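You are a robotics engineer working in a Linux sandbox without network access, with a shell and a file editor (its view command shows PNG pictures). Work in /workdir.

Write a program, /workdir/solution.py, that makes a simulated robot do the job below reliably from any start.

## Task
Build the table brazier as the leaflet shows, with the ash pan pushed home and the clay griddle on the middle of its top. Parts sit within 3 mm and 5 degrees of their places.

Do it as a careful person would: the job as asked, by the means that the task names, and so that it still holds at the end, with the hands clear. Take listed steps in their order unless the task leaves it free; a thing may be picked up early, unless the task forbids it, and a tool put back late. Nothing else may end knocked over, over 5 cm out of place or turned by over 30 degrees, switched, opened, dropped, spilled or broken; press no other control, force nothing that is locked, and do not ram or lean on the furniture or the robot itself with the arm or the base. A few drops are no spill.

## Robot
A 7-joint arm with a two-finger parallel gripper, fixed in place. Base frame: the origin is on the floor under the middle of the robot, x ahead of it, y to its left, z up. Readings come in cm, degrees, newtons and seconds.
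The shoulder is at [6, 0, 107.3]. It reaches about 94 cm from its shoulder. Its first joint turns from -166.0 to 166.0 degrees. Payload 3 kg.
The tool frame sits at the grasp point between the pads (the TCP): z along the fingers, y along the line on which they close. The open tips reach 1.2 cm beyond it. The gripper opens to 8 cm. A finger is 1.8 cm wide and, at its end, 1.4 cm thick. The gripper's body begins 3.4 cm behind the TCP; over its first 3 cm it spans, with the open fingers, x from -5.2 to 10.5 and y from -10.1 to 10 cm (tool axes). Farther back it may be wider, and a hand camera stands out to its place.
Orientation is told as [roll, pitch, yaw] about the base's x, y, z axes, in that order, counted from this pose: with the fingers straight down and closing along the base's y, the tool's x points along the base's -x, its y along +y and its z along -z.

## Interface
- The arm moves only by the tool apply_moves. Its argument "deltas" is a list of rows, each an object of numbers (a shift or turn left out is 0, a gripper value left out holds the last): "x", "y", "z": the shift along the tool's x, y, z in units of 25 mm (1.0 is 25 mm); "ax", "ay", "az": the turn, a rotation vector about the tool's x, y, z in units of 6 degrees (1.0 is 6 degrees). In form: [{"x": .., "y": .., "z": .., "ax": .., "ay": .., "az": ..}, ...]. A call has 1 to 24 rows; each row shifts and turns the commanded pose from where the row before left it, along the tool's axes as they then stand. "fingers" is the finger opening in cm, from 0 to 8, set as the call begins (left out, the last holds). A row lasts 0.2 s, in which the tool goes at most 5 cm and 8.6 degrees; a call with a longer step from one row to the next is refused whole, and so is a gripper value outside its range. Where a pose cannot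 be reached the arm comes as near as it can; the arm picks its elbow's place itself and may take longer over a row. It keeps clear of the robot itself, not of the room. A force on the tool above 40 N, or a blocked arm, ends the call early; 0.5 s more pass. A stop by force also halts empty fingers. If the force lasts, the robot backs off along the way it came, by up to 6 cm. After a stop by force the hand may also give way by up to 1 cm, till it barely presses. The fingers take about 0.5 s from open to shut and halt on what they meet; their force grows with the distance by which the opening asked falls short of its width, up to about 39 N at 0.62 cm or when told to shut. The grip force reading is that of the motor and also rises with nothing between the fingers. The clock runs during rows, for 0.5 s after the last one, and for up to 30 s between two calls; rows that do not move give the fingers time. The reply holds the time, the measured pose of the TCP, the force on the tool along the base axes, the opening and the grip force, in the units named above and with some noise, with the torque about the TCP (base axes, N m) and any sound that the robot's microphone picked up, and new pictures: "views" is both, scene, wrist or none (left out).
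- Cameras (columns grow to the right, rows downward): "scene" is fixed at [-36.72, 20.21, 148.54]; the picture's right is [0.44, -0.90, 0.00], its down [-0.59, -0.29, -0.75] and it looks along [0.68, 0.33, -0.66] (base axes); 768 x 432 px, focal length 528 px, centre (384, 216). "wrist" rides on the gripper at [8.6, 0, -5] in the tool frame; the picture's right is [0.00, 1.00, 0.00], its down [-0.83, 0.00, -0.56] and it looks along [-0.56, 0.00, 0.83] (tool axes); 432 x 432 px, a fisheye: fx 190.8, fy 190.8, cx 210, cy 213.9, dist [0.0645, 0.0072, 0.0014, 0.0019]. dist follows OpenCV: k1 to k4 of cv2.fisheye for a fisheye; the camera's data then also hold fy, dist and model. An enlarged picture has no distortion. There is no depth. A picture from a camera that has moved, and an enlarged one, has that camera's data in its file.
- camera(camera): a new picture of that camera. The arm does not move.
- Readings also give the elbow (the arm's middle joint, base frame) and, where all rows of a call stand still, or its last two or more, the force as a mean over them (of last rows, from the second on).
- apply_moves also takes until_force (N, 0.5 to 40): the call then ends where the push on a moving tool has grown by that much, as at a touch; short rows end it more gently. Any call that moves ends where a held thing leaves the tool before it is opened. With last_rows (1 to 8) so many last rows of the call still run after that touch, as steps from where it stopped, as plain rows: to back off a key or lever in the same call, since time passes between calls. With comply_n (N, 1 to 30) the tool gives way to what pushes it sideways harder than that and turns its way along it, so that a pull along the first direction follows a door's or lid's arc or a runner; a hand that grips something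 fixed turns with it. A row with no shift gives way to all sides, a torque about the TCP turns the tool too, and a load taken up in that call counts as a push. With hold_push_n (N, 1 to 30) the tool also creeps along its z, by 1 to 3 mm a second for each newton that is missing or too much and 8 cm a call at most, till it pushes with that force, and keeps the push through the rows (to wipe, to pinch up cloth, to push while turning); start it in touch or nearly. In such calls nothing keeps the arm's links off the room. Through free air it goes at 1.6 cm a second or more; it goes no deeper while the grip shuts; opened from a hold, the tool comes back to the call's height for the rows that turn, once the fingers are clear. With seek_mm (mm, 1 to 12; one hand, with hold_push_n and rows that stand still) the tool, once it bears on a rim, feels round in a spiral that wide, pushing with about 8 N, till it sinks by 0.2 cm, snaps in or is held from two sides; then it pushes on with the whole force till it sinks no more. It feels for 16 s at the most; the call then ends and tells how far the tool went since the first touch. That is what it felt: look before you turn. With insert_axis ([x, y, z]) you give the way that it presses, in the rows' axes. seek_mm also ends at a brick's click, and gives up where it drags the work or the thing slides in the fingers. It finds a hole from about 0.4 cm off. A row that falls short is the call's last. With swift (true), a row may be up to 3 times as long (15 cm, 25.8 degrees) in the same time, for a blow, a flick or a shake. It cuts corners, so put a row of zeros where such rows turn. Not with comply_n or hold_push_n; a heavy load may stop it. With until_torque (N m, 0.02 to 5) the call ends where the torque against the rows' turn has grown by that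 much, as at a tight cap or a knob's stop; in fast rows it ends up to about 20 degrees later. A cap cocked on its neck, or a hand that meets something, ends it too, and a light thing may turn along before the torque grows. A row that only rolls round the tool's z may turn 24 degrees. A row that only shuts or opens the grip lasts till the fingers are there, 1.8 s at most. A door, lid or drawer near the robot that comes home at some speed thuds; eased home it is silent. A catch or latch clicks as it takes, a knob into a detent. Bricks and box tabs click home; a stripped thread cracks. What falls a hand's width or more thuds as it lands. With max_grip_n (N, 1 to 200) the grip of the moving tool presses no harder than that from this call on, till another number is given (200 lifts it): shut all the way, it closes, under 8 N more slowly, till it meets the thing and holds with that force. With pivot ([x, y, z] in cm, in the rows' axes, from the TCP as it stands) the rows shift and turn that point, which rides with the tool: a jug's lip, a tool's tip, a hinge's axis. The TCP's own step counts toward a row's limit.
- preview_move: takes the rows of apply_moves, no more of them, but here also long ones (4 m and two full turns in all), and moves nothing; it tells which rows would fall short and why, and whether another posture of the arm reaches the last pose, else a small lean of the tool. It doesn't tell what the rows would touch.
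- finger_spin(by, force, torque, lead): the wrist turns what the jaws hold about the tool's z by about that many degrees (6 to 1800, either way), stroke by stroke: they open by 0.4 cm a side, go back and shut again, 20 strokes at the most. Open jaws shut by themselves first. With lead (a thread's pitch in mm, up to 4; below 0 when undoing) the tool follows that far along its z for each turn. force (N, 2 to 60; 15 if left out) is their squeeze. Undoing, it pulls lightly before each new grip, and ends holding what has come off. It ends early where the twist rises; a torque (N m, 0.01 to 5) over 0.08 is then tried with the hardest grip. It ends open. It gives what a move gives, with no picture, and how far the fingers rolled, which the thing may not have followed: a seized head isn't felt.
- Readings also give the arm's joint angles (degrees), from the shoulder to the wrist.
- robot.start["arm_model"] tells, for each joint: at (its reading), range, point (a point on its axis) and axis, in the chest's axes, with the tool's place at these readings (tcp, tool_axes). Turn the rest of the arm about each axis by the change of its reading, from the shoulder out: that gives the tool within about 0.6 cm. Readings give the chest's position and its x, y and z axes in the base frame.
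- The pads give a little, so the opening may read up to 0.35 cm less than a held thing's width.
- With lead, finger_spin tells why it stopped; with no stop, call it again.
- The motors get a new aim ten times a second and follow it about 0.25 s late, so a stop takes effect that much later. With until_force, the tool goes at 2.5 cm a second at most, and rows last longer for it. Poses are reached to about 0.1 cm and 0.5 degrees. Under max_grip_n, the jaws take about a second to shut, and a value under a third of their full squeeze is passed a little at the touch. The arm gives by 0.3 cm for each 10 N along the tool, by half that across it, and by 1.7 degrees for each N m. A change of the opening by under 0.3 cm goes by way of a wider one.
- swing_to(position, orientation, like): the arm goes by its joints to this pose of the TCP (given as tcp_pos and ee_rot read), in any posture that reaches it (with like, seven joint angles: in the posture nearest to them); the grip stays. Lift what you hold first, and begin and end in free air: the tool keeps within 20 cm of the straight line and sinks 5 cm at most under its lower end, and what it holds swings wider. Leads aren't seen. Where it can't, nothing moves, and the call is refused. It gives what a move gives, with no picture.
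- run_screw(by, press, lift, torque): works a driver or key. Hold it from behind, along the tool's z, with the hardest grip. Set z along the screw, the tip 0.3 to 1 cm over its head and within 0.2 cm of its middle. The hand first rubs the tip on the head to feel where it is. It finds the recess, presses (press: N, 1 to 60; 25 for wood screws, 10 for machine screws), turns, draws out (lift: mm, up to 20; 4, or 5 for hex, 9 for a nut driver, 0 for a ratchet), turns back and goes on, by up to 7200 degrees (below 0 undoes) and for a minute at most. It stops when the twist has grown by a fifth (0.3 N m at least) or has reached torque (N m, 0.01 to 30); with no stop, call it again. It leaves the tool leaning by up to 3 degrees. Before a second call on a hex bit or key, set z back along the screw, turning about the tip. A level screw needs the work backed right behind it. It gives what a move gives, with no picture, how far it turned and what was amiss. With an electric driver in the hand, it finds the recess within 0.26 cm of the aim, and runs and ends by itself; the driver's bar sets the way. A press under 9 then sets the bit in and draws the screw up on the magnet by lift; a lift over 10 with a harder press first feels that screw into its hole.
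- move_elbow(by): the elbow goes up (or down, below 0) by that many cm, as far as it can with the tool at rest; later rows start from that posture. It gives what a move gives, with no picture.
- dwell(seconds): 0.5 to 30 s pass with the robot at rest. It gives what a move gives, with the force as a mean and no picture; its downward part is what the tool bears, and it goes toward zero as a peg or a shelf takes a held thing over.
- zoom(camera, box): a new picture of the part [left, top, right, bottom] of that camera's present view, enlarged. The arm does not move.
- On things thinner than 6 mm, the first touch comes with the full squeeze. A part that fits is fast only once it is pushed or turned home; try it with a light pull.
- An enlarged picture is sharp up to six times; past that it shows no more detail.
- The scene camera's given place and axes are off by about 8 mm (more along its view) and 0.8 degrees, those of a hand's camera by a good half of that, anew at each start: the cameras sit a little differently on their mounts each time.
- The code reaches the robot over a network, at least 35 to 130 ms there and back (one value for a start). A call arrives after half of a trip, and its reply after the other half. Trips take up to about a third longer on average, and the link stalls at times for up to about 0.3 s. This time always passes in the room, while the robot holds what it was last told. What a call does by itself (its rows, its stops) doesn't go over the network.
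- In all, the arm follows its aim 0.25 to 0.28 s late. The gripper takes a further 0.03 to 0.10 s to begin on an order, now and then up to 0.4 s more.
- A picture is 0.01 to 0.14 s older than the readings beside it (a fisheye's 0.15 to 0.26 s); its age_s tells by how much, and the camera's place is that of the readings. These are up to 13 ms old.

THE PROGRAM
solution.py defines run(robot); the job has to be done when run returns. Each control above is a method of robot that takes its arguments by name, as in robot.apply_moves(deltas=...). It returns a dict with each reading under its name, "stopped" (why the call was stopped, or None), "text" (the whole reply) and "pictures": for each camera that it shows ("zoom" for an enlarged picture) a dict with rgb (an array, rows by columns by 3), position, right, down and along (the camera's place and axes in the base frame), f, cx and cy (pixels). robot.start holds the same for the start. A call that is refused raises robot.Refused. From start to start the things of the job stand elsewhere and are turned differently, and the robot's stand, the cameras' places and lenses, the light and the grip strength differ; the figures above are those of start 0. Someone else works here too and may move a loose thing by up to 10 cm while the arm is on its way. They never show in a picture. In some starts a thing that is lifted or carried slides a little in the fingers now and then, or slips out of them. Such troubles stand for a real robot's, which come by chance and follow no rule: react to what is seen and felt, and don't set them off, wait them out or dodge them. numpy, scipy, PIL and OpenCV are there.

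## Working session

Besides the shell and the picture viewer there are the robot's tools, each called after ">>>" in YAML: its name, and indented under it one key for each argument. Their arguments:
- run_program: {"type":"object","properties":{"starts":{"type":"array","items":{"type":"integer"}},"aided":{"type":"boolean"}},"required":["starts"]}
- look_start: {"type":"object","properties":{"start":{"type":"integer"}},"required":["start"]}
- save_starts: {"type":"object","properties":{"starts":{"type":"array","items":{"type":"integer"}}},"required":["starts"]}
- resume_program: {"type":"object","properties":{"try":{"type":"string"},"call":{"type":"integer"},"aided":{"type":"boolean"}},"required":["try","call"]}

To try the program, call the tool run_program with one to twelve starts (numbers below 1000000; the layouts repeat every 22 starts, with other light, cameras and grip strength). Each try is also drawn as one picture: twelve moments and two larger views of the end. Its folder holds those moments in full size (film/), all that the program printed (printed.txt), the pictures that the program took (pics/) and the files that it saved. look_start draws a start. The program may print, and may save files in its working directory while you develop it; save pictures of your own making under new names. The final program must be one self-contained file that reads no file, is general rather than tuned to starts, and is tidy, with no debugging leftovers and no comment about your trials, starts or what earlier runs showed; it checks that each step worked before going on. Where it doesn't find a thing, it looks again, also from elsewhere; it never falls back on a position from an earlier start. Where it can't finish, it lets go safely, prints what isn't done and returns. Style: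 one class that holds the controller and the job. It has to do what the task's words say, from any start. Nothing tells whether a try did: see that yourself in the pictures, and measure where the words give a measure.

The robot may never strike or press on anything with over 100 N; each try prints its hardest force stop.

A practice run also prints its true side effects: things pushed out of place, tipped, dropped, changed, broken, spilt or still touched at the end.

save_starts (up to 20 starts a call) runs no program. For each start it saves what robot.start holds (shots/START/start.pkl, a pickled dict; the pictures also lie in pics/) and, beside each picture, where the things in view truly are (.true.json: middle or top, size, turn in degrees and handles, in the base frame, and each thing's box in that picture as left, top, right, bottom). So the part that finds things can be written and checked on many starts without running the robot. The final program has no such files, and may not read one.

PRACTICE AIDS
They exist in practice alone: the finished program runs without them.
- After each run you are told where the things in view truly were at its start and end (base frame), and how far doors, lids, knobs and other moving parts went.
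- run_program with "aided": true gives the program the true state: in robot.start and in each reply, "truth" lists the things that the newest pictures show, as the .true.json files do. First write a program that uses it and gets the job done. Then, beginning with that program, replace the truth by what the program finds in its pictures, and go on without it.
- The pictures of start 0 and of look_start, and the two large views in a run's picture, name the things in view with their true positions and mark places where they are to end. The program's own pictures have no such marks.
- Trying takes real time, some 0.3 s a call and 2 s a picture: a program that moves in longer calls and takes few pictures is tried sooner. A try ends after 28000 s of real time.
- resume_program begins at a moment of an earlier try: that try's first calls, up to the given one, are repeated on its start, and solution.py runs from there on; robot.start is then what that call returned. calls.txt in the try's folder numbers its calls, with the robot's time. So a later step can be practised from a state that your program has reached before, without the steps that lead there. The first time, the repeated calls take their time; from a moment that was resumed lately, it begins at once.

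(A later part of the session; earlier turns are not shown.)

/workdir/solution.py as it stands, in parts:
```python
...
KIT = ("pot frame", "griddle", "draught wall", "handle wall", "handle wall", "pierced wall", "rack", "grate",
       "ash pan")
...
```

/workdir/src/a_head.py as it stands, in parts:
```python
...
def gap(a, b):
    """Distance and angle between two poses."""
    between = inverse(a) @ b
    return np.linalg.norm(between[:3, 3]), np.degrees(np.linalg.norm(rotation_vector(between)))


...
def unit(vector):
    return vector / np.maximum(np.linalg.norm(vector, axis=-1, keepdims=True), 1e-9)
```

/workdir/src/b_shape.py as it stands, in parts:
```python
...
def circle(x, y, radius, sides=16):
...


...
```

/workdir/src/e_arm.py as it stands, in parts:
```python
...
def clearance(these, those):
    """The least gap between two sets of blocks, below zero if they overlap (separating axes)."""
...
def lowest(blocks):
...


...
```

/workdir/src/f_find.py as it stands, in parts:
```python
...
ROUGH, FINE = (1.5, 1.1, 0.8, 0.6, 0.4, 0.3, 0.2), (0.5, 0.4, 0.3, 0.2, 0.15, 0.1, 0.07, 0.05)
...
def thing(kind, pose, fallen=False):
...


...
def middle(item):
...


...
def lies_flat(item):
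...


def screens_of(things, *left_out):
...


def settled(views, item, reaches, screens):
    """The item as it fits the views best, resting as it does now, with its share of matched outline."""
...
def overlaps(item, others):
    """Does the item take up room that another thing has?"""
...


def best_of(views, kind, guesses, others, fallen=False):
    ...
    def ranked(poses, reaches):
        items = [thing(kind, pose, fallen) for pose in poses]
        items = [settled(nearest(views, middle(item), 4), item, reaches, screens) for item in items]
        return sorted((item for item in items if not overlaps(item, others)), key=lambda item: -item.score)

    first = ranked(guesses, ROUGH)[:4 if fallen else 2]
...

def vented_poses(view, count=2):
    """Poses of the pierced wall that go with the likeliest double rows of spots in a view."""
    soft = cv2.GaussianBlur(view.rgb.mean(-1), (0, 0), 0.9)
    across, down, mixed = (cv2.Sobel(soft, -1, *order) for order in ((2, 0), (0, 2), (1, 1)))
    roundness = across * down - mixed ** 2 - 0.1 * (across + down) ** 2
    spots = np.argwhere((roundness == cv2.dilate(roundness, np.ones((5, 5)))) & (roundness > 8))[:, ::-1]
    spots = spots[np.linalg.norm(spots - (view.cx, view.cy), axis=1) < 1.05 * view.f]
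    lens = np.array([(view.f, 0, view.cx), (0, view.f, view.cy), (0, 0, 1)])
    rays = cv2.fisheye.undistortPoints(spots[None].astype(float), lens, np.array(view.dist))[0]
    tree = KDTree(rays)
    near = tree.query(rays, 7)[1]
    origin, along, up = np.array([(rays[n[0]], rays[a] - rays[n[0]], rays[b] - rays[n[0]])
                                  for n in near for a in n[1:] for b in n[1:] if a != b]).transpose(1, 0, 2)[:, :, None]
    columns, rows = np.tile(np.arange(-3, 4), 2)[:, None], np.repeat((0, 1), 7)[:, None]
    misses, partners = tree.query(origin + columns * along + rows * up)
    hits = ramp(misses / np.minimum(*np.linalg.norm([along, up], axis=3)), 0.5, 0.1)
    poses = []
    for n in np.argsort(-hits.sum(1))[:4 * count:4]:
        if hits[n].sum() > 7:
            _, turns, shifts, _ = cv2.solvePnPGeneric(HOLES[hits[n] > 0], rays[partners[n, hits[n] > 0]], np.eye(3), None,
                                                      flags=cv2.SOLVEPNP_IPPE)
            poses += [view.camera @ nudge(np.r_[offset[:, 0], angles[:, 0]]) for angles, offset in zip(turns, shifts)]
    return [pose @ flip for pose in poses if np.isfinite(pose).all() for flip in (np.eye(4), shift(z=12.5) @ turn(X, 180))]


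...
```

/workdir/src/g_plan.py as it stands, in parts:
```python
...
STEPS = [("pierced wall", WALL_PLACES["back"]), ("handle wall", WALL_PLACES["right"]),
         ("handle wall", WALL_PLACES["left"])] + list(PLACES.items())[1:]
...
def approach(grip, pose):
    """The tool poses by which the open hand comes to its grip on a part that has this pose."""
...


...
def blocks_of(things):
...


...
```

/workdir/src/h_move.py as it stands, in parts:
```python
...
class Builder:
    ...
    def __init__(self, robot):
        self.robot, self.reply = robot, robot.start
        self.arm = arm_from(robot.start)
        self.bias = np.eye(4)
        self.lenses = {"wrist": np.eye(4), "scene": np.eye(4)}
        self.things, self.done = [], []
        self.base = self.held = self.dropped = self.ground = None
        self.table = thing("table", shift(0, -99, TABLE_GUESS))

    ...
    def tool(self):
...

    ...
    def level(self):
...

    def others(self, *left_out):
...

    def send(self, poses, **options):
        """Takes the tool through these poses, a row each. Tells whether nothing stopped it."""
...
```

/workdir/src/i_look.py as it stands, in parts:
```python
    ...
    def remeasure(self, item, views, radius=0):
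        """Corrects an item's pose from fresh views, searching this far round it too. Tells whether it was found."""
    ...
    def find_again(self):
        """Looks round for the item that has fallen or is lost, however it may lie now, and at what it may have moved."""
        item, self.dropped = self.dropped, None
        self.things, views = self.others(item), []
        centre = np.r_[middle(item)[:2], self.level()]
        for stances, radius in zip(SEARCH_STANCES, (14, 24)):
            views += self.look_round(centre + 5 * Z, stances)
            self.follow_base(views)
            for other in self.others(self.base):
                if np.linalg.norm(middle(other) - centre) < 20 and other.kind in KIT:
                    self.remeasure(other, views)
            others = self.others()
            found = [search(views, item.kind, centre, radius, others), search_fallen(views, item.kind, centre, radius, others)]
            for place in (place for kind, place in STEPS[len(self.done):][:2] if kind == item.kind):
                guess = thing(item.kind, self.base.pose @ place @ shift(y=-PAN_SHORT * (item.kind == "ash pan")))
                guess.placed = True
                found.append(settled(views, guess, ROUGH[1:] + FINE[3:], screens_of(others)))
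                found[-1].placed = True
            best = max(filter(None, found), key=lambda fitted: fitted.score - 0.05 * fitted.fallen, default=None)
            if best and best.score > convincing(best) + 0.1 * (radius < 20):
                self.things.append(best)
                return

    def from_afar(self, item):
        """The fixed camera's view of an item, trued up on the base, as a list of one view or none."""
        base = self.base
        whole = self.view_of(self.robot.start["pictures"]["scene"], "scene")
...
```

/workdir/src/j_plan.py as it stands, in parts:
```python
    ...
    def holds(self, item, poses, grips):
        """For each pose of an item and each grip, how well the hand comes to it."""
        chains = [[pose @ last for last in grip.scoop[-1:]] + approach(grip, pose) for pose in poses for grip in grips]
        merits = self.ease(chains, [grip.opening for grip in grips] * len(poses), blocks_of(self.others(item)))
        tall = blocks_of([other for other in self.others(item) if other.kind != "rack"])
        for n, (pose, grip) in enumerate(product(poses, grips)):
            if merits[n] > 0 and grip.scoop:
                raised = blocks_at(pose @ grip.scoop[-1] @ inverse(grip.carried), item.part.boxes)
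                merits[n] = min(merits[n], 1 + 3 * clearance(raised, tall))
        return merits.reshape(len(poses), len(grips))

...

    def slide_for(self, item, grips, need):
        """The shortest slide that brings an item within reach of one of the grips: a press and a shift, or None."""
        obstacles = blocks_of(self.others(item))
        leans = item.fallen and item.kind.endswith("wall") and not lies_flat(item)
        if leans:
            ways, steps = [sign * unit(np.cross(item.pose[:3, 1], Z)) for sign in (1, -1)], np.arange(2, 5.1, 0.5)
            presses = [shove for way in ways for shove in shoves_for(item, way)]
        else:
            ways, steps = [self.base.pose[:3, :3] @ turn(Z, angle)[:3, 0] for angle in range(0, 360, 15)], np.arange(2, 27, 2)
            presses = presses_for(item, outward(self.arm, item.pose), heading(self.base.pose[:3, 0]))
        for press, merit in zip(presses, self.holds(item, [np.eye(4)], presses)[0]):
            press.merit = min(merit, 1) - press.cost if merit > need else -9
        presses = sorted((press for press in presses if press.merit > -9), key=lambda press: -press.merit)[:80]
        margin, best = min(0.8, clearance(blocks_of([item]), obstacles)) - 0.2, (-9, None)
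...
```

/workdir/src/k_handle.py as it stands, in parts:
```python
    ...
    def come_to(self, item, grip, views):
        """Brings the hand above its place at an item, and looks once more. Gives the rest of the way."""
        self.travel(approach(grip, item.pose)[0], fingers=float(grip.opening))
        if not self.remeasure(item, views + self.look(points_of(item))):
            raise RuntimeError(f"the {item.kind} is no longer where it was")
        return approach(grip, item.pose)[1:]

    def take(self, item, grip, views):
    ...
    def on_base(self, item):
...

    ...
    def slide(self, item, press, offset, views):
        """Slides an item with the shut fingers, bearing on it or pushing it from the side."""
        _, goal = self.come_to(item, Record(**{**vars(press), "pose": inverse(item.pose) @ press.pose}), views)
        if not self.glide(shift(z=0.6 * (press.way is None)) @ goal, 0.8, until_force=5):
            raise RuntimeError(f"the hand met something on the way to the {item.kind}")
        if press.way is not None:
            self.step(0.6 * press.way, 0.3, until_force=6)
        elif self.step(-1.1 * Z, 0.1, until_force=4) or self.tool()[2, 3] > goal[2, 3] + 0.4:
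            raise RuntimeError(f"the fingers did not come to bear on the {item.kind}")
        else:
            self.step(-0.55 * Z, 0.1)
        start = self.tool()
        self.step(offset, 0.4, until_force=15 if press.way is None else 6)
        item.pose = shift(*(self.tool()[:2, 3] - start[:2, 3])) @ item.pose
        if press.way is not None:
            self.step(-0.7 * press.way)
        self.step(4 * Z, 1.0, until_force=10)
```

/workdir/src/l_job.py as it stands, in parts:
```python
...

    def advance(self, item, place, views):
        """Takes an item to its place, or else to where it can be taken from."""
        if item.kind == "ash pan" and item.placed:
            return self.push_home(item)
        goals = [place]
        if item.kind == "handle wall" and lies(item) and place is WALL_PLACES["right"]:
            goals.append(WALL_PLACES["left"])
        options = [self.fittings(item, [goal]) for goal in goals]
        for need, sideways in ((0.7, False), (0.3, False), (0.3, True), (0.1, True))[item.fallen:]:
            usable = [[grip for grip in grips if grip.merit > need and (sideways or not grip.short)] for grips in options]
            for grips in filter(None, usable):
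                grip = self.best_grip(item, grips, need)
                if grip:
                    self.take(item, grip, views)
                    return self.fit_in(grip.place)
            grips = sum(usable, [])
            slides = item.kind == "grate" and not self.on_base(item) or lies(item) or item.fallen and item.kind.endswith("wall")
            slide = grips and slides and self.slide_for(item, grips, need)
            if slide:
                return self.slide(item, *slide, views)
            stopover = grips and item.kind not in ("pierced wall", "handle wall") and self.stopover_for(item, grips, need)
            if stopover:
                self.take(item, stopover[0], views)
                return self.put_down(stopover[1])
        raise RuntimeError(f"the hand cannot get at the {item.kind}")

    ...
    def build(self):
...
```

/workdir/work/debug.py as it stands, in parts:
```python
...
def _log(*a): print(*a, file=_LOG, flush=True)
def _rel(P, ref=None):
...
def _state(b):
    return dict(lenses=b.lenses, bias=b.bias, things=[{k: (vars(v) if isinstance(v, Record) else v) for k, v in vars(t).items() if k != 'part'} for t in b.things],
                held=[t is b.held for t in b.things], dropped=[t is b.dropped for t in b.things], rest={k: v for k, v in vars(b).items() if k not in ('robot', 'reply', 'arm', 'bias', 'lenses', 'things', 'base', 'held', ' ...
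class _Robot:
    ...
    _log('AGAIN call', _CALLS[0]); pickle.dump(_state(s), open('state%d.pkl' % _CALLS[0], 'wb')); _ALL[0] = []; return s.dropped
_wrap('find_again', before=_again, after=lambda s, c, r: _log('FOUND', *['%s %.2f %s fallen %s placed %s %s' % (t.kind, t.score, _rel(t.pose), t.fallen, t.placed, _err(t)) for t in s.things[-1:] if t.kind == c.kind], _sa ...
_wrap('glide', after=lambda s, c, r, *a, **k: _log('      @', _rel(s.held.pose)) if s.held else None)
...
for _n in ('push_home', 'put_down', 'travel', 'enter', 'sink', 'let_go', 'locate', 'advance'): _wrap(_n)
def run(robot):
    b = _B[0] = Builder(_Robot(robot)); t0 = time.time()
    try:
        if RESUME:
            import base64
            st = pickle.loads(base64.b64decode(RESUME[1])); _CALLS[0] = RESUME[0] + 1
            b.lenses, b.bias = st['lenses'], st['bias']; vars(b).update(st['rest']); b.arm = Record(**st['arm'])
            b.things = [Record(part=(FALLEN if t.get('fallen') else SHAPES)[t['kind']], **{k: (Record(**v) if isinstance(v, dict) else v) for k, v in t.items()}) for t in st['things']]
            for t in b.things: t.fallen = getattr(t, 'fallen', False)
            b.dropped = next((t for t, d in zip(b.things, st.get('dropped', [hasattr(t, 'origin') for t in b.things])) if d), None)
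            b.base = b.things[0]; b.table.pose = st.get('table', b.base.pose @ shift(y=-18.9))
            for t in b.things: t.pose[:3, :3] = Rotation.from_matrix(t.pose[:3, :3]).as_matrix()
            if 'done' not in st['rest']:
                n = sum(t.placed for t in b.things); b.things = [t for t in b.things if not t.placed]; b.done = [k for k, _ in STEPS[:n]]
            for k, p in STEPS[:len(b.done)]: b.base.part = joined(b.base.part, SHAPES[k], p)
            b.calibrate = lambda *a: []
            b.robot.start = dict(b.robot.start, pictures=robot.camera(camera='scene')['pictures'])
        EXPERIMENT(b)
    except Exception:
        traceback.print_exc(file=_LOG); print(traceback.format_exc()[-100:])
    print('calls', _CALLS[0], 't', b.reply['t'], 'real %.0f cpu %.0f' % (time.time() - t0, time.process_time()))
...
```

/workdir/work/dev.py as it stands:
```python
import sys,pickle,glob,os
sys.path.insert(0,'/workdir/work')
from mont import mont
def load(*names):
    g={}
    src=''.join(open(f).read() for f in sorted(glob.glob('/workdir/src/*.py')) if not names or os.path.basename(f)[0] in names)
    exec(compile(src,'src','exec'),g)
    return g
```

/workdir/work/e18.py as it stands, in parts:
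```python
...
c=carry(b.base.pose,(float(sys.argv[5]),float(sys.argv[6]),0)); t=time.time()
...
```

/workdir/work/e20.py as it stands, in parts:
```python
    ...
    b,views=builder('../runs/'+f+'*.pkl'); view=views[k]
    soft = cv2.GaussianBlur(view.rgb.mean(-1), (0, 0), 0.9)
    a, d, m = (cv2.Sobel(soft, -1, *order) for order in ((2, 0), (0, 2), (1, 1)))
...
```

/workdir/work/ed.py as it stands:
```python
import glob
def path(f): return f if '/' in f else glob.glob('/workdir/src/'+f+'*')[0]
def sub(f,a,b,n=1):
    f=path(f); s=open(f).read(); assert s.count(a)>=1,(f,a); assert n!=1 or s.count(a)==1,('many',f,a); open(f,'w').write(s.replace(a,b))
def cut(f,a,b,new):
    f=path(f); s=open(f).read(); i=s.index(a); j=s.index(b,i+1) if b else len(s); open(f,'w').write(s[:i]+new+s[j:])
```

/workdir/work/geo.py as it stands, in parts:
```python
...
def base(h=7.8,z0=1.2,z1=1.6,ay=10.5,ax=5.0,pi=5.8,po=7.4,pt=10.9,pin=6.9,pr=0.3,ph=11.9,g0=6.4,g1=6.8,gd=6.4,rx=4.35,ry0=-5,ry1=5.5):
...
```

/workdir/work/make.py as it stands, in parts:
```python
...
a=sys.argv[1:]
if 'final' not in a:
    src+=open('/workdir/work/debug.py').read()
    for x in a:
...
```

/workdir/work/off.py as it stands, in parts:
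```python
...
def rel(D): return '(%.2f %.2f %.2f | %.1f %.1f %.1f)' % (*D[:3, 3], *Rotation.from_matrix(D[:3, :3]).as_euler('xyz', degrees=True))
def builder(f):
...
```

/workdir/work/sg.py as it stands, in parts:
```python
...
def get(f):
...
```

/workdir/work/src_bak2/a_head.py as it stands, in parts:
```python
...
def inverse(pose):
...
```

View /workdir/work/m1.png

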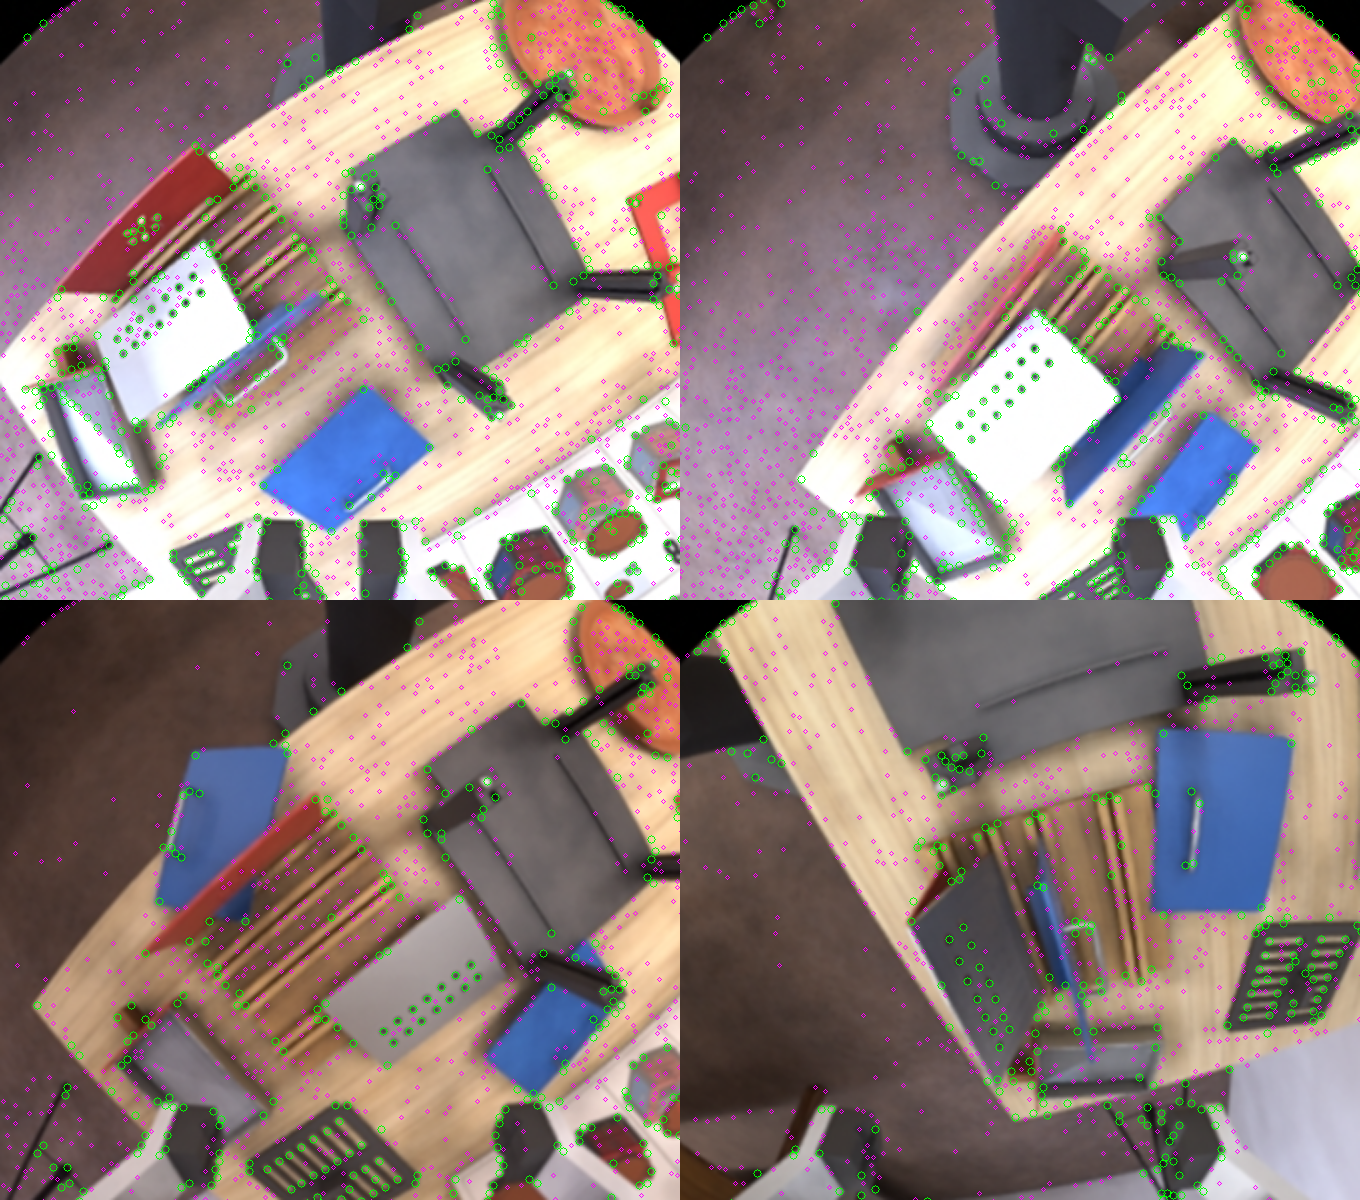

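```bash
cd /workdir/work; python3 - <<'E'
from ed import *
cut('f','''    soft = cv2.GaussianBlur(view.rgb.mean''','''    lens = np.array''','''    grey = view.rgb.mean(-1)
    ring = np.array([np.roll(grey, step, (0, 1)) for step in np.round(circle(0, 0, 3.7, 12)).astype(int)])
    contrast = np.abs(cv2.GaussianBlur(grey, (0, 0), 0.7) - np.median(ring, 0)) - 1.5 * ring.std(0)
    spots = np.argwhere((contrast == cv2.dilate(contrast, np.ones((5, 5)))) & (contrast > 4))[:, ::-1]
    spots = spots[np.linalg.norm(spots - (view.cx, view.cy), axis=1) < 1.05 * view.f]
    if len(spots) < 8:
        return []
''')
E
python3 e19.py; python3 e18.py 036_start12/d020 'pierced wall' 14 3 12 0
```

```text
036_start12/d020 8:19.9 8:28.2 8:0.1 8:16.0 8:6.6 8:0.1 0.8s
036_start12/d034 8:5.6 8:17.9 8:6.7 8:29.5 8:10.7 8:24.5 0.8s
035_start114/d011 8:1.6 8:8.5 8:0.3 8:9.5 8:31.0 8:0.5 0.7s
032_start1/d*_drop 8:0.1 8:1.5 8:3.3 8:1.8 0.4s
033_start10/d*_drop 8:0.4 8:0.2 8:15.1 8:12.9 0.4s
033_start11/d*_drop 8:3.0 8:14.3 8:0.2 8:8.4 0.4s
033_start12/d*_drop 8:0.1 8:16.6 8:4.8 8:16.9 0.4s
033_start3/d*_drop 8:6.3 8:9.3 8:11.8 8:11.0 0.4s
033_start4/d*_drop 8:8.2 8:0.1 8:18.8 8:14.2 0.4s
033_start5/d*_drop 8:6.6 8:7.6 8:7.2 8:16.9 0.3s
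0.46 (18.60 -14.13 9.94 | -159.4 -1.2 4.1) [ 18.6 -12.5   5.7] 16s
```

```bash
cd /workdir/work; python3 - <<'E'
from ed import *
sub('f','''    poses = []
    for n in np.argsort(-hits.sum(1))[:4 * count:4]:
        if hits[n].sum() > 7:
''','''    hits *= np.abs(np.sum(unit(along) * unit(up), 2)) < 0.85
    poses = []
    for n in np.argsort(-hits.sum(1))[:count]:
        if hits[n].sum() > 7:
''')
sub('f','def vented_poses(view, count=2)','def vented_poses(view, count=3)')
E
python3 e19.py; python3 - <<'E'
from off import *
b,views=builder('../runs/036_start12/d020*.pkl'); b.things.pop(); c=np.array([46.7,37.2,77.3]); B=inverse(b.base.pose)
for p in vented_poses(views[2]):
    it=thing('pierced wall',p,True)
    if np.linalg.norm(middle(it)-c)<2:
        for R in (ROUGH,FINE):
            r=settled(views[:3],it,R,screens_of(b.things)); print(rel(B@p),'%.2f'%r.score,rel(B@r.pose),overlaps(r,b.things),[(t.kind[:4],round(clearance(blocks_of([r]),blocks_of([t])),1)) for t in b.things if clearance(blocks_of([r]),blocks_of([t]))<0])
E
```

```text
036_start12/d020 12:0.4 12:0.4 12:0.1 12:30.8 12:9.2 12:0.1 0.9s
036_start12/d034 12:0.0 12:0.3 12:16.3 12:30.3 12:0.3 12:1.0 0.7s
035_start114/d011 12:0.4 12:0.2 12:0.3 12:0.5 12:24.0 12:0.5 0.7s
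032_start1/d*_drop 12:0.1 12:1.5 12:4.8 12:1.4 0.3s
033_start10/d*_drop 12:0.4 12:0.2 12:0.2 12:1.5 0.3s
033_start11/d*_drop 12:3.0 12:13.1 12:0.2 12:1.5 0.4s
033_start12/d*_drop 12:0.1 12:0.3 12:1.1 12:2.1 0.5s
033_start3/d*_drop 12:7.0 12:0.6 12:14.3 12:16.2 0.4s
033_start4/d*_drop 12:0.2 12:0.1 12:16.1 12:23.6 0.4s
033_start5/d*_drop 12:9.8 12:6.9 12:6.5 12:1.0 0.3s
(23.36 -4.08 5.08 | -110.8 -1.5 178.9) 0.89 (23.35 -4.06 4.99 | -109.9 -1.8 179.0) True [('ash ', -0.8)]
(23.36 -4.08 5.08 | -110.8 -1.5 178.9) 0.89 (23.35 -4.05 4.98 | -109.8 -1.8 179.0) True [('ash ', -0.8)]
(23.77 -3.80 1.62 | -78.6 18.2 177.3) 0.62 (23.30 -3.53 3.58 | -93.4 4.7 178.4) False []
(23.77 -3.80 1.62 | -78.6 18.2 177.3) 0.55 (23.29 -3.53 2.57 | -85.0 11.1 179.0) False [('rack', -0.7)]
(23.36 -4.08 5.08 | -110.8 -1.5 178.9) 0.89 (23.35 -4.06 4.99 | -109.9 -1.8 179.0) True [('ash ', -0.8)]
(23.36 -4.08 5.08 | -110.8 -1.5 178.9) 0.89 (23.35 -4.05 4.98 | -109.8 -1.8 179.0) True [('ash ', -0.8)]
(23.77 -3.80 1.62 | -78.6 18.2 177.3) 0.62 (23.30 -3.53 3.58 | -93.4 4.7 178.4) False []
(23.77 -3.80 1.62 | -78.6 18.2 177.3) 0.55 (23.29 -3.53 2.57 | -85.0 11.1 179.0) False [('rack', -0.7)]
```

```bash
cd /workdir/work; python3 - <<'E'
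from ed import *
sub('f','''        return sorted((item for item in items if not overlaps(item, others)), key=lambda item: -item.score)
''','''        return sorted((item for item in items if fallen and item.score > 0.72 or not overlaps(item, others)),
                      key=lambda item: -item.score)
''')
cut('i','''            for other in self.others(self.base):
                if np.linalg''','''            others = self.others()
            found''','')
sub('i','''                self.things.append(best)
                return
''','''                self.things.append(best)
                break
        for other in self.others(self.base, best):
            if np.linalg.norm(middle(other) - centre) < 24 and other.kind in KIT:
                self.remeasure(other, views)
''')
sub('i','''            best = max(filter(None, found), key=''','''            found = [fitted for fitted in found if fitted and lowest(blocks_of([fitted])) > self.level() - 1]
            best = max(found, key=''')
sub('h','self.things, self.done = [], []','self.things, self.done, self.attempts = [], [], []')
sub('j','''        tall = blocks_of(''','''        for attempt in self.attempts:
            merits -= 0.55 * np.array([np.abs((chain[-1] - attempt) * (5, 5, 5, 1)).max() < 0.8 for chain in chains])
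        tall = blocks_of(''')
sub('j','''how well the hand comes to it."""''','''how well the hand comes to it. What was tried before counts less."""''')
sub('k','''        return approach(grip, item.pose)[1:]
''','''        self.attempts.append(item.pose @ grip.pose)
        return approach(grip, item.pose)[1:]
''')
cut('j','''    def slide_for''','''            ways, steps = [sign''','''    def slide_for(self, item, grips, need, leans):
        """The shortest slide that brings an item within reach of one of the grips: a press and a shift, or None."""
        obstacles = blocks_of(self.others(item))
        if leans:
''')
cut('l','''            slides = item.kind ==''','''            stopover = grips''','''            for leans in self.slides(item) if grips else ():
                slide = self.slide_for(item, grips, need, leans)
                if slide:
                    return self.slide(item, *slide, views)
''')
sub('l','''    def advance(''','''    def slides(self, item):
        """The ways in which an item may be slid: pushed lengthwise as it leans (True) or borne on (False)."""
        if not item.kind.endswith("wall"):
            return [False] * (item.kind == "grate" and not self.on_base(item))
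        handle_up = item.kind == "handle wall" and item.pose[2, 1] > 0.9
        return [True] * bool(item.fallen and abs(item.pose[2, 1]) < 0.985 and not handle_up) + [False] * bool(lies_flat(item))

    def advance(''')
sub('k','''        elif self.step(-1.1 * Z, 0.1, until_force=4) or self.tool()[2, 3] > goal[2, 3] + 0.4:''','''        elif self.step(-(1.1 + 2.5 * item.fallen) * Z, 0.1, until_force=4) or self.tool()[2, 3] > goal[2, 3] + 0.4:''')
sub('/workdir/work/debug.py','''def run(robot):
    b = _B[0]''','''_print = print
def print(*a, **k):
    if k or a[0].__class__ is str and a[0].startswith(('calls', 'Not done')): _print(*a, **k)
    else: _log('PRINT', *a)
def run(robot):
    b = _B[0]''')
sub('/workdir/work/debug.py','''print(traceback.format_exc()[-100:])''','''_print(traceback.format_exc()[-100:])''')
sub('/workdir/work/debug.py',"""for t in s.things[-1:] if t.kind == c.kind]""","""for t in s.things[-1:] if t.kind == c.kind and hasattr(t, 'score')]""")
sub('/workdir/work/debug.py',"""'calibrate', 'survey', 'table')""","""'calibrate', 'survey', 'table', '_truth')""")
E
cat > xdrop2.py <<'E'
class _Stop(BaseException): pass
def EXPERIMENT(b):
    rng = np.random.default_rng(int(abs(hash(tuple(np.round(b.reply['ft_force'] + b.reply['tcp_pos'], 2)))) % 2 ** 31))
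    step = rng.choice(len(DROP_P), p=DROP_P); send = b.send; state = []
    def dropping(poses, **options):
        it = b.held
        if it and not state and len(b.done) == step and len(poses) > 6 and options.get('until_force') in (None, 5) and gap(poses[-1], b.tool())[0] > 8:
            k = int(rng.integers(1, min(8, len(poses) - 2))) if rng.random() < 0.6 else int(rng.integers(1, len(poses) - 1))
            send(poses[:k]); _log('DROP', it.kind, k, 'of', len(poses), _rel(it.pose)); state.append(1); b.held = None
            send(poses[k:k + 2], fingers=it.grip.width + (0.5 if it.grip.width < 1 else 0.9)); b.dropped = it
            raise RuntimeError('forced drop')
        return send(poses, **options)
    b.send = dropping
    install = b.install
    def inst(*a):
        r = install(*a)
        if len(b.done) > step and state: _print('recovered', STEPS[step][0], step); raise _Stop
        return r
    b.install = inst
    try: b.build()
    except _Stop: pass
DROP_P = (0.35, 0.15, 0.25, 0.25)
E
python3 e18.py 036_start12/d020 'pierced wall' 14 3 12 0; python3 e11.py ../runs/033_start{4,10}; python3 make.py xdrop2.py
```

```text
0.89 (23.35 -4.05 4.98 | -109.8 -1.8 179.0) [23.2 -8.3  3.5] 10s
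/033_start4 pierc 110 12s the hand cannot get at the pierced wall
033_start10 pierc 90 6s SLIDE [-1.7 -1.  -0. ]  TAKE (-4.70 0.00 8.30 | 0.0 -0.0 0.0) open 5.0 scoop 30 short 0.0 merit 0.2
2096 lines
```

>>> run_program:
  starts: [200,201,202,203,204,205,206,207,208,209]
  aided: true

```text
start 200: the program ran to its end; ended at 171 s after 66 calls; force stops 0; side effects: none; picture: runs/037_start200/film.png
truly, at the start (base frame, cm): pierced wall middle [47.3, 40.8, 79.3], turned -4.0 degrees; handle wall middle [44.5, 59.5, 75.5], turned -52.0 degrees; handle wall middle [47.9, 48.6, 79.3], turned -4.0 degrees; draught wall middle [47.0, 37.5, 79.3], turned -4.0 degrees; ash pan middle [63.4, 40.8, 75.7], turned 173.0 degrees; fire grate middle [62.5, 63.8, 75.5], turned 102.0 degrees; pot frame middle [6.0, 62.5, 75.0], turned 0.0 degrees; clay griddle middle [4.9, 42.5, 75.5], turned 106.0 degrees; brazier base middle [28.5, 49.1, 79.9], turned 0.0 degrees
truly, at the end (base frame, cm): pierced wall middle [28.4, 57.0, 80.3], turned 0.0 degrees; handle wall middle [44.5, 59.5, 75.5], turned -52.0 degrees; handle wall middle [47.8, 48.6, 79.3], turned -4.0 degrees; draught wall middle [47.0, 37.4, 79.3], turned -4.0 degrees; ash pan middle [63.4, 40.8, 75.7], turned 173.0 degrees; fire grate middle [62.5, 63.8, 75.5], turned 102.0 degrees; pot frame middle [6.0, 62.5, 75.0], turned 0.0 degrees; clay griddle middle [4.9, 42.5, 75.5], turned 106.0 degrees; brazier base middle [28.5, 49.1, 79.9], turned 0.0 degrees; wall rack middle [47.5, 43.5, 75.1], turned -4.0 degrees; brazier leaflet middle [31.5, 80.4, 87.3], turned 0.0 degrees
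recovered pierced wall 0
calls 66 t 170.9 real 326 cpu 63

start 201: the program ran to its end; ended at 330 s after 96 calls; force stops 0; side effects: none; picture: runs/037_start201/film.png
truly, at the start (base frame, cm): pierced wall middle [42.1, 42.0, 79.3], turned -4.0 degrees; handle wall middle [42.4, 45.3, 79.3], turned -4.0 degrees; handle wall middle [39.5, 57.3, 75.6], turned -15.0 degrees; draught wall middle [41.9, 38.7, 79.3], turned -4.0 degrees; ash pan middle [59.0, 42.3, 75.7], turned -17.0 degrees; fire grate middle [56.9, 64.8, 75.5], turned -16.0 degrees; pot frame middle [1.0, 62.5, 75.0], turned 0.0 degrees; clay griddle middle [3.0, 44.0, 75.5], turned 20.0 degrees; wall rack middle [42.3, 44.8, 75.1], turned -4.0 degrees
truly, at the end (base frame, cm): pierced wall middle [41.7, 43.9, 79.2], turned -4.0 degrees; handle wall middle [42.4, 45.6, 79.3], turned -4.0 degrees; handle wall middle [39.5, 57.3, 75.6], turned -15.0 degrees; draught wall middle [41.9, 38.7, 79.3], turned -4.0 degrees; ash pan middle [59.0, 42.3, 75.7], turned -17.0 degrees; fire grate middle [56.9, 64.8, 75.5], turned -16.0 degrees; pot frame middle [1.0, 62.5, 75.0], turned 0.0 degrees; clay griddle middle [3.0, 44.0, 75.5], turned 20.0 degrees; wall rack middle [42.3, 44.8, 75.1], turned -4.0 degrees; brazier base middle [23.5, 49.1, 79.9], turned 0.0 degrees
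Not done: pierced wall, handle wall, handle wall, draught wall, ash pan, grate, pot frame, griddle
calls 96 t 330.3 real 592 cpu 187

start 202: the program ran to its end; ended at 159 s after 65 calls; force stops 0; side effects: none; picture: runs/037_start202/film.png
truly, at the start (base frame, cm): pierced wall middle [43.0, 37.2, 79.3], turned 0.0 degrees; handle wall middle [31.1, 58.2, 75.5], turned -168.0 degrees; handle wall middle [42.8, 29.0, 75.8], turned 38.0 degrees; draught wall middle [43.0, 33.9, 79.3], turned 0.0 degrees; ash pan middle [58.5, 41.1, 75.7], turned 0.0 degrees; fire grate middle [56.0, 58.0, 75.5], turned 0.0 degrees; clay griddle middle [3.0, 39.0, 75.5], turned 20.0 degrees; wall rack middle [43.0, 40.0, 75.1], turned 0.0 degrees; brazier base middle [23.5, 44.1, 79.9], turned 0.0 degrees; brazier leaflet middle [26.5, 75.4, 87.3], turned 0.0 degrees
truly, at the end (base frame, cm): pierced wall middle [23.5, 52.0, 80.3], turned 0.0 degrees; handle wall middle [31.1, 58.2, 75.5], turned -168.0 degrees; handle wall middle [42.8, 28.9, 75.8], turned 37.0 degrees; draught wall middle [43.0, 33.8, 79.3], turned 0.0 degrees; ash pan middle [58.5, 41.1, 75.7], turned 0.0 degrees; fire grate middle [56.0, 58.0, 75.5], turned 0.0 degrees; pot frame middle [1.0, 57.5, 75.0], turned 0.0 degrees; clay griddle middle [3.0, 39.0, 75.5], turned 20.0 degrees; brazier base middle [23.5, 44.1, 79.9], turned 0.0 degrees; wall rack middle [43.0, 39.8, 75.1], turned 0.0 degrees; brazier leaflet middle [26.5, 75.4, 87.3], turned 0.0 degrees
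recovered pierced wall 0
calls 65 t 158.9 real 317 cpu 64

start 203: the program ran to its end; ended at 299 s after 135 calls; force stops 0; side effects: none; picture: runs/037_start203/film.png
truly, at the start (base frame, cm): pierced wall middle [58.8, 4.4, 79.3], turned -44.0 degrees; handle wall middle [61.1, 6.7, 79.3], turned -44.0 degrees; handle wall middle [72.7, 18.9, 75.5], turned -99.0 degrees; draught wall middle [56.5, 2.0, 79.3], turned -44.0 degrees; ash pan middle [74.0, -3.1, 75.7], turned -36.0 degrees; fire grate middle [87.8, 8.9, 75.5], turned 143.0 degrees; pot frame middle [44.9, 50.6, 75.0], turned -45.0 degrees; clay griddle middle [33.2, 36.1, 75.5], turned -25.0 degrees; brazier base middle [51.4, 25.2, 79.9], turned -45.0 degrees; wall rack middle [60.8, 6.4, 75.1], turned -44.0 degrees; brazier leaflet middle [75.6, 45.2, 87.3], turned -45.0 degrees; hinge fork middle [15.4, 51.8, 76.8], turned -45.0 degrees
truly, at the end (base frame, cm): pierced wall middle [57.0, 30.8, 80.3], turned -45.0 degrees; handle wall middle [57.2, 21.3, 80.3], turned -135.0 degrees; handle wall middle [47.5, 31.1, 80.3], turned 45.0 degrees; draught wall middle [56.5, 1.9, 79.3], turned -44.0 degrees; ash pan middle [74.0, -3.1, 75.7], turned -36.0 degrees; fire grate middle [87.8, 8.9, 75.5], turned 143.0 degrees; pot frame middle [44.9, 50.6, 75.0], turned -45.0 degrees; clay griddle middle [33.2, 36.1, 75.5], turned -25.0 degrees; brazier base middle [51.4, 25.2, 79.9], turned -45.0 degrees; brazier leaflet middle [75.6, 45.2, 87.3], turned -45.0 degrees; wall rack middle [60.6, 6.2, 75.1], turned -44.0 degrees; ring bracket middle [22.3, 59.2, 75.7], turned -41.0 degrees; hinge fork middle [15.4, 51.8, 76.8], turned -45.0 degrees
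recovered handle wall 2
calls 135 t 298.6 real 443 cpu 79

start 204: the program ran to its end; ended at 1057 s after 503 calls; force stops 0; side effects: none; picture: runs/037_start204/film.png
truly, at the start (base frame, cm): pierced wall middle [51.8, 37.6, 79.3], turned -7.0 degrees; handle wall middle [65.8, 49.1, 75.5], turned -162.0 degrees; handle wall middle [51.4, 52.6, 75.6], turned 128.0 degrees; draught wall middle [51.4, 34.2, 79.3], turned -7.0 degrees; ash pan middle [70.3, 33.9, 75.7], turned -28.0 degrees; fire grate middle [69.3, 62.4, 75.5], turned 69.0 degrees; pot frame middle [11.0, 57.5, 75.0], turned 0.0 degrees; clay griddle middle [11.5, 38.1, 75.5], turned 166.0 degrees; brazier base middle [33.5, 44.1, 79.9], turned 0.0 degrees; hinge fork middle [-10.7, 37.5, 76.8], turned 0.0 degrees; ring bracket middle [-11.1, 47.6, 75.7], turned 4.0 degrees
truly, at the end (base frame, cm): pierced wall middle [33.6, 52.0, 80.3], turned 0.0 degrees; handle wall middle [26.8, 45.4, 80.3], turned 90.0 degrees; handle wall middle [40.3, 45.5, 80.3], turned -90.0 degrees; draught wall middle [52.2, 43.9, 76.3], turned 18.0 degrees; ash pan middle [70.3, 33.9, 75.7], turned -28.0 degrees; fire grate middle [69.3, 62.4, 75.5], turned 70.0 degrees; pot frame middle [11.0, 57.5, 75.0], turned 0.0 degrees; clay griddle middle [11.5, 38.1, 75.5], turned 166.0 degrees; wall rack middle [52.0, 40.1, 75.1], turned -7.0 degrees; brazier base middle [33.5, 44.1, 79.9], turned 0.0 degrees; brazier leaflet middle [36.5, 75.4, 87.3], turned 0.0 degrees
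Not done: draught wall, ash pan, grate, pot frame, griddle
calls 503 t 1057.3 real 942 cpu 209

start 205: the program ran to its end; ended at 323 s after 144 calls; force stops 0; side effects: none; picture: runs/037_start205/film.png
truly, at the start (base frame, cm): pierced wall middle [48.1, 34.1, 79.3], turned -2.0 degrees; handle wall middle [45.5, 57.2, 75.5], turned -50.0 degrees; handle wall middle [48.3, 41.9, 79.3], turned -2.0 degrees; draught wall middle [48.0, 30.8, 79.3], turned -2.0 degrees; ash pan middle [63.4, 39.7, 75.7], turned -1.0 degrees; fire grate middle [62.6, 58.2, 75.5], turned 82.0 degrees; pot frame middle [6.0, 57.5, 75.0], turned 0.0 degrees; clay griddle middle [8.0, 39.0, 75.5], turned 20.0 degrees; brazier base middle [28.5, 44.1, 79.9], turned 0.0 degrees; wall rack middle [48.2, 36.9, 75.1], turned -2.0 degrees; brazier leaflet middle [31.5, 75.4, 87.3], turned 0.0 degrees
truly, at the end (base frame, cm): pierced wall middle [28.4, 52.1, 80.3], turned 0.0 degrees; handle wall middle [21.6, 45.4, 80.3], turned 90.0 degrees; handle wall middle [35.3, 45.5, 80.3], turned -90.0 degrees; draught wall middle [48.0, 30.8, 79.3], turned -2.0 degrees; ash pan middle [63.4, 39.7, 75.7], turned -1.0 degrees; fire grate middle [62.6, 58.2, 75.5], turned 82.0 degrees; pot frame middle [6.0, 57.5, 75.0], turned 0.0 degrees; clay griddle middle [8.0, 39.0, 75.5], turned 20.0 degrees; brazier base middle [28.5, 44.1, 79.9], turned 0.0 degrees; brazier leaflet middle [31.5, 75.4, 87.3], turned 0.0 degrees; wall rack middle [48.2, 36.9, 75.1], turned -2.0 degrees; ring bracket middle [-16.1, 47.6, 75.7], turned 4.0 degrees; hinge fork middle [-15.7, 37.5, 76.8], turned 0.0 degrees
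recovered handle wall 2
calls 144 t 322.5 real 522 cpu 89

start 206: the program ran to its end; ended at 307 s after 110 calls; force stops 0; side effects: none; picture: runs/037_start206/film.png
truly, at the start (base frame, cm): pierced wall middle [46.6, 36.6, 79.3], turned 2.0 degrees; handle wall middle [42.8, 56.7, 75.9], turned 88.0 degrees; handle wall middle [48.7, 52.0, 76.0], turned -111.0 degrees; draught wall middle [46.8, 33.3, 79.3], turned 2.0 degrees; ash pan middle [64.5, 46.7, 75.7], turned 12.0 degrees; fire grate middle [63.3, 64.9, 75.5], turned 92.0 degrees; pot frame middle [6.2, 55.9, 75.0], turned 178.0 degrees; clay griddle middle [8.0, 37.1, 75.5], turned 175.0 degrees; wall rack middle [46.5, 39.4, 75.1], turned 2.0 degrees; brazier base middle [28.5, 44.1, 79.9], turned 0.0 degrees
truly, at the end (base frame, cm): pierced wall middle [28.6, 52.2, 80.3], turned 0.0 degrees; handle wall middle [42.8, 56.7, 75.9], turned 88.0 degrees; handle wall middle [48.7, 52.0, 76.0], turned -111.0 degrees; draught wall middle [46.8, 33.4, 79.3], turned 2.0 degrees; ash pan middle [64.5, 46.7, 75.7], turned 12.0 degrees; fire grate middle [63.3, 64.9, 75.5], turned 92.0 degrees; pot frame middle [6.2, 55.9, 75.0], turned 178.0 degrees; clay griddle middle [8.0, 37.1, 75.5], turned 175.0 degrees; wall rack middle [46.5, 39.4, 75.1], turned 2.0 degrees; brazier base middle [28.5, 44.2, 79.9], turned 0.0 degrees
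Not done: pierced wall, handle wall, handle wall, draught wall, ash pan, grate, pot frame, griddle
calls 110 t 307.2 real 522 cpu 124

start 207: the program ran to its end; ended at 325 s after 140 calls; force stops 0; side effects: none; picture: runs/037_start207/film.png
truly, at the start (base frame, cm): pierced wall middle [41.3, 39.5, 79.3], turned 1.0 degrees; handle wall middle [40.8, 59.4, 75.5], turned 157.0 degrees; handle wall middle [41.3, 47.4, 79.3], turned 1.0 degrees; draught wall middle [41.4, 36.2, 79.3], turned 1.0 degrees; ash pan middle [58.5, 45.9, 75.7], turned 10.0 degrees; fire grate middle [59.1, 63.6, 75.5], turned 9.0 degrees; pot frame middle [1.0, 62.5, 75.0], turned 0.0 degrees; clay griddle middle [4.8, 43.1, 75.5], turned 87.0 degrees; wall rack middle [41.3, 42.3, 75.1], turned 1.0 degrees; brazier base middle [23.5, 49.1, 79.9], turned 0.0 degrees
truly, at the end (base frame, cm): pierced wall middle [23.6, 57.1, 80.3], turned 0.0 degrees; handle wall middle [30.3, 50.5, 80.3], turned -90.0 degrees; handle wall middle [40.4, 42.1, 77.6], turned -1.0 degrees; draught wall middle [41.4, 36.3, 79.3], turned 1.0 degrees; ash pan middle [58.5, 45.9, 75.7], turned 10.0 degrees; fire grate middle [59.1, 63.6, 75.5], turned 9.0 degrees; pot frame middle [1.0, 62.5, 75.0], turned 0.0 degrees; clay griddle middle [4.8, 43.1, 75.5], turned 87.0 degrees; brazier base middle [23.5, 49.1, 79.9], turned 0.0 degrees; wall rack middle [41.3, 42.3, 75.1], turned 1.0 degrees; brazier leaflet middle [26.5, 80.4, 87.3], turned 0.0 degrees
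recovered handle wall 1
calls 140 t 325.3 real 516 cpu 99

start 208: the program ran to its end; ended at 237 s after 98 calls; force stops 0; side effects: none; picture: runs/037_start208/film.png
truly, at the start (base frame, cm): pierced wall middle [54.8, 1.5, 79.3], turned -34.0 degrees; handle wall middle [75.9, 11.4, 75.5], turned 148.0 degrees; handle wall middle [59.2, 8.0, 79.3], turned -34.0 degrees; draught wall middle [52.9, -1.2, 79.3], turned -34.0 degrees; ash pan middle [70.1, -6.2, 75.7], turned -45.0 degrees; fire grate middle [92.7, 16.1, 75.5], turned -52.0 degrees; pot frame middle [41.4, 47.0, 75.0], turned -45.0 degrees; clay griddle middle [25.8, 35.6, 75.5], turned -122.0 degrees; wall rack middle [56.4, 3.8, 75.1], turned -34.0 degrees
truly, at the end (base frame, cm): pierced wall middle [53.4, 27.3, 80.3], turned -45.0 degrees; handle wall middle [75.9, 11.4, 75.5], turned 148.0 degrees; handle wall middle [53.5, 17.8, 80.3], turned -135.0 degrees; draught wall middle [52.9, -1.2, 79.3], turned -34.0 degrees; ash pan middle [70.1, -6.2, 75.7], turned -45.0 degrees; fire grate middle [92.7, 16.1, 75.5], turned -52.0 degrees; pot frame middle [41.4, 47.0, 75.0], turned -45.0 degrees; clay griddle middle [25.8, 35.6, 75.5], turned -122.0 degrees; brazier base middle [47.8, 21.7, 79.9], turned -45.0 degrees; wall rack middle [56.4, 3.9, 75.1], turned -34.0 degrees; brazier leaflet middle [72.3, 41.5, 87.3], turned -45.0 degrees
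recovered handle wall 1
calls 98 t 237.2 real 432 cpu 82

start 209: the program ran to its end; ended at 516 s after 256 calls; force stops 0; side effects: none; picture: runs/037_start209/film.png
truly, at the start (base frame, cm): pierced wall middle [52.1, 34.1, 79.3], turned -3.0 degrees; handle wall middle [52.3, 37.4, 79.3], turned -3.0 degrees; handle wall middle [53.1, 56.4, 75.5], turned 153.0 degrees; draught wall middle [51.9, 30.8, 79.3], turned -3.0 degrees; ash pan middle [68.2, 36.7, 75.7], turned 169.0 degrees; fire grate middle [70.0, 58.6, 75.5], turned 15.0 degrees; pot frame middle [13.2, 56.8, 75.0], turned -5.0 degrees; clay griddle middle [9.9, 35.7, 75.5], turned -25.0 degrees; wall rack middle [52.3, 36.9, 75.1], turned -3.0 degrees; brazier base middle [33.5, 44.1, 79.9], turned 0.0 degrees
truly, at the end (base frame, cm): pierced wall middle [47.5, 32.5, 79.3], turned -1.0 degrees; handle wall middle [48.7, 34.7, 80.3], turned -1.0 degrees; handle wall middle [53.1, 56.4, 75.5], turned 153.0 degrees; draught wall middle [48.7, 30.4, 80.2], turned -1.0 degrees; ash pan middle [68.2, 36.7, 75.7], turned 169.0 degrees; fire grate middle [70.0, 58.6, 75.5], turned 15.0 degrees; clay griddle middle [9.9, 35.7, 75.5], turned -25.0 degrees; wall rack middle [48.7, 35.3, 75.1], turned -1.0 degrees; brazier base middle [33.5, 44.3, 79.9], turned -1.0 degrees; brazier leaflet middle [36.5, 75.4, 87.3], turned 0.0 degrees
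Not done: pierced wall, handle wall, handle wall, draught wall, ash pan, grate, pot frame, griddle
calls 256 t 516.1 real 702 cpu 166
```

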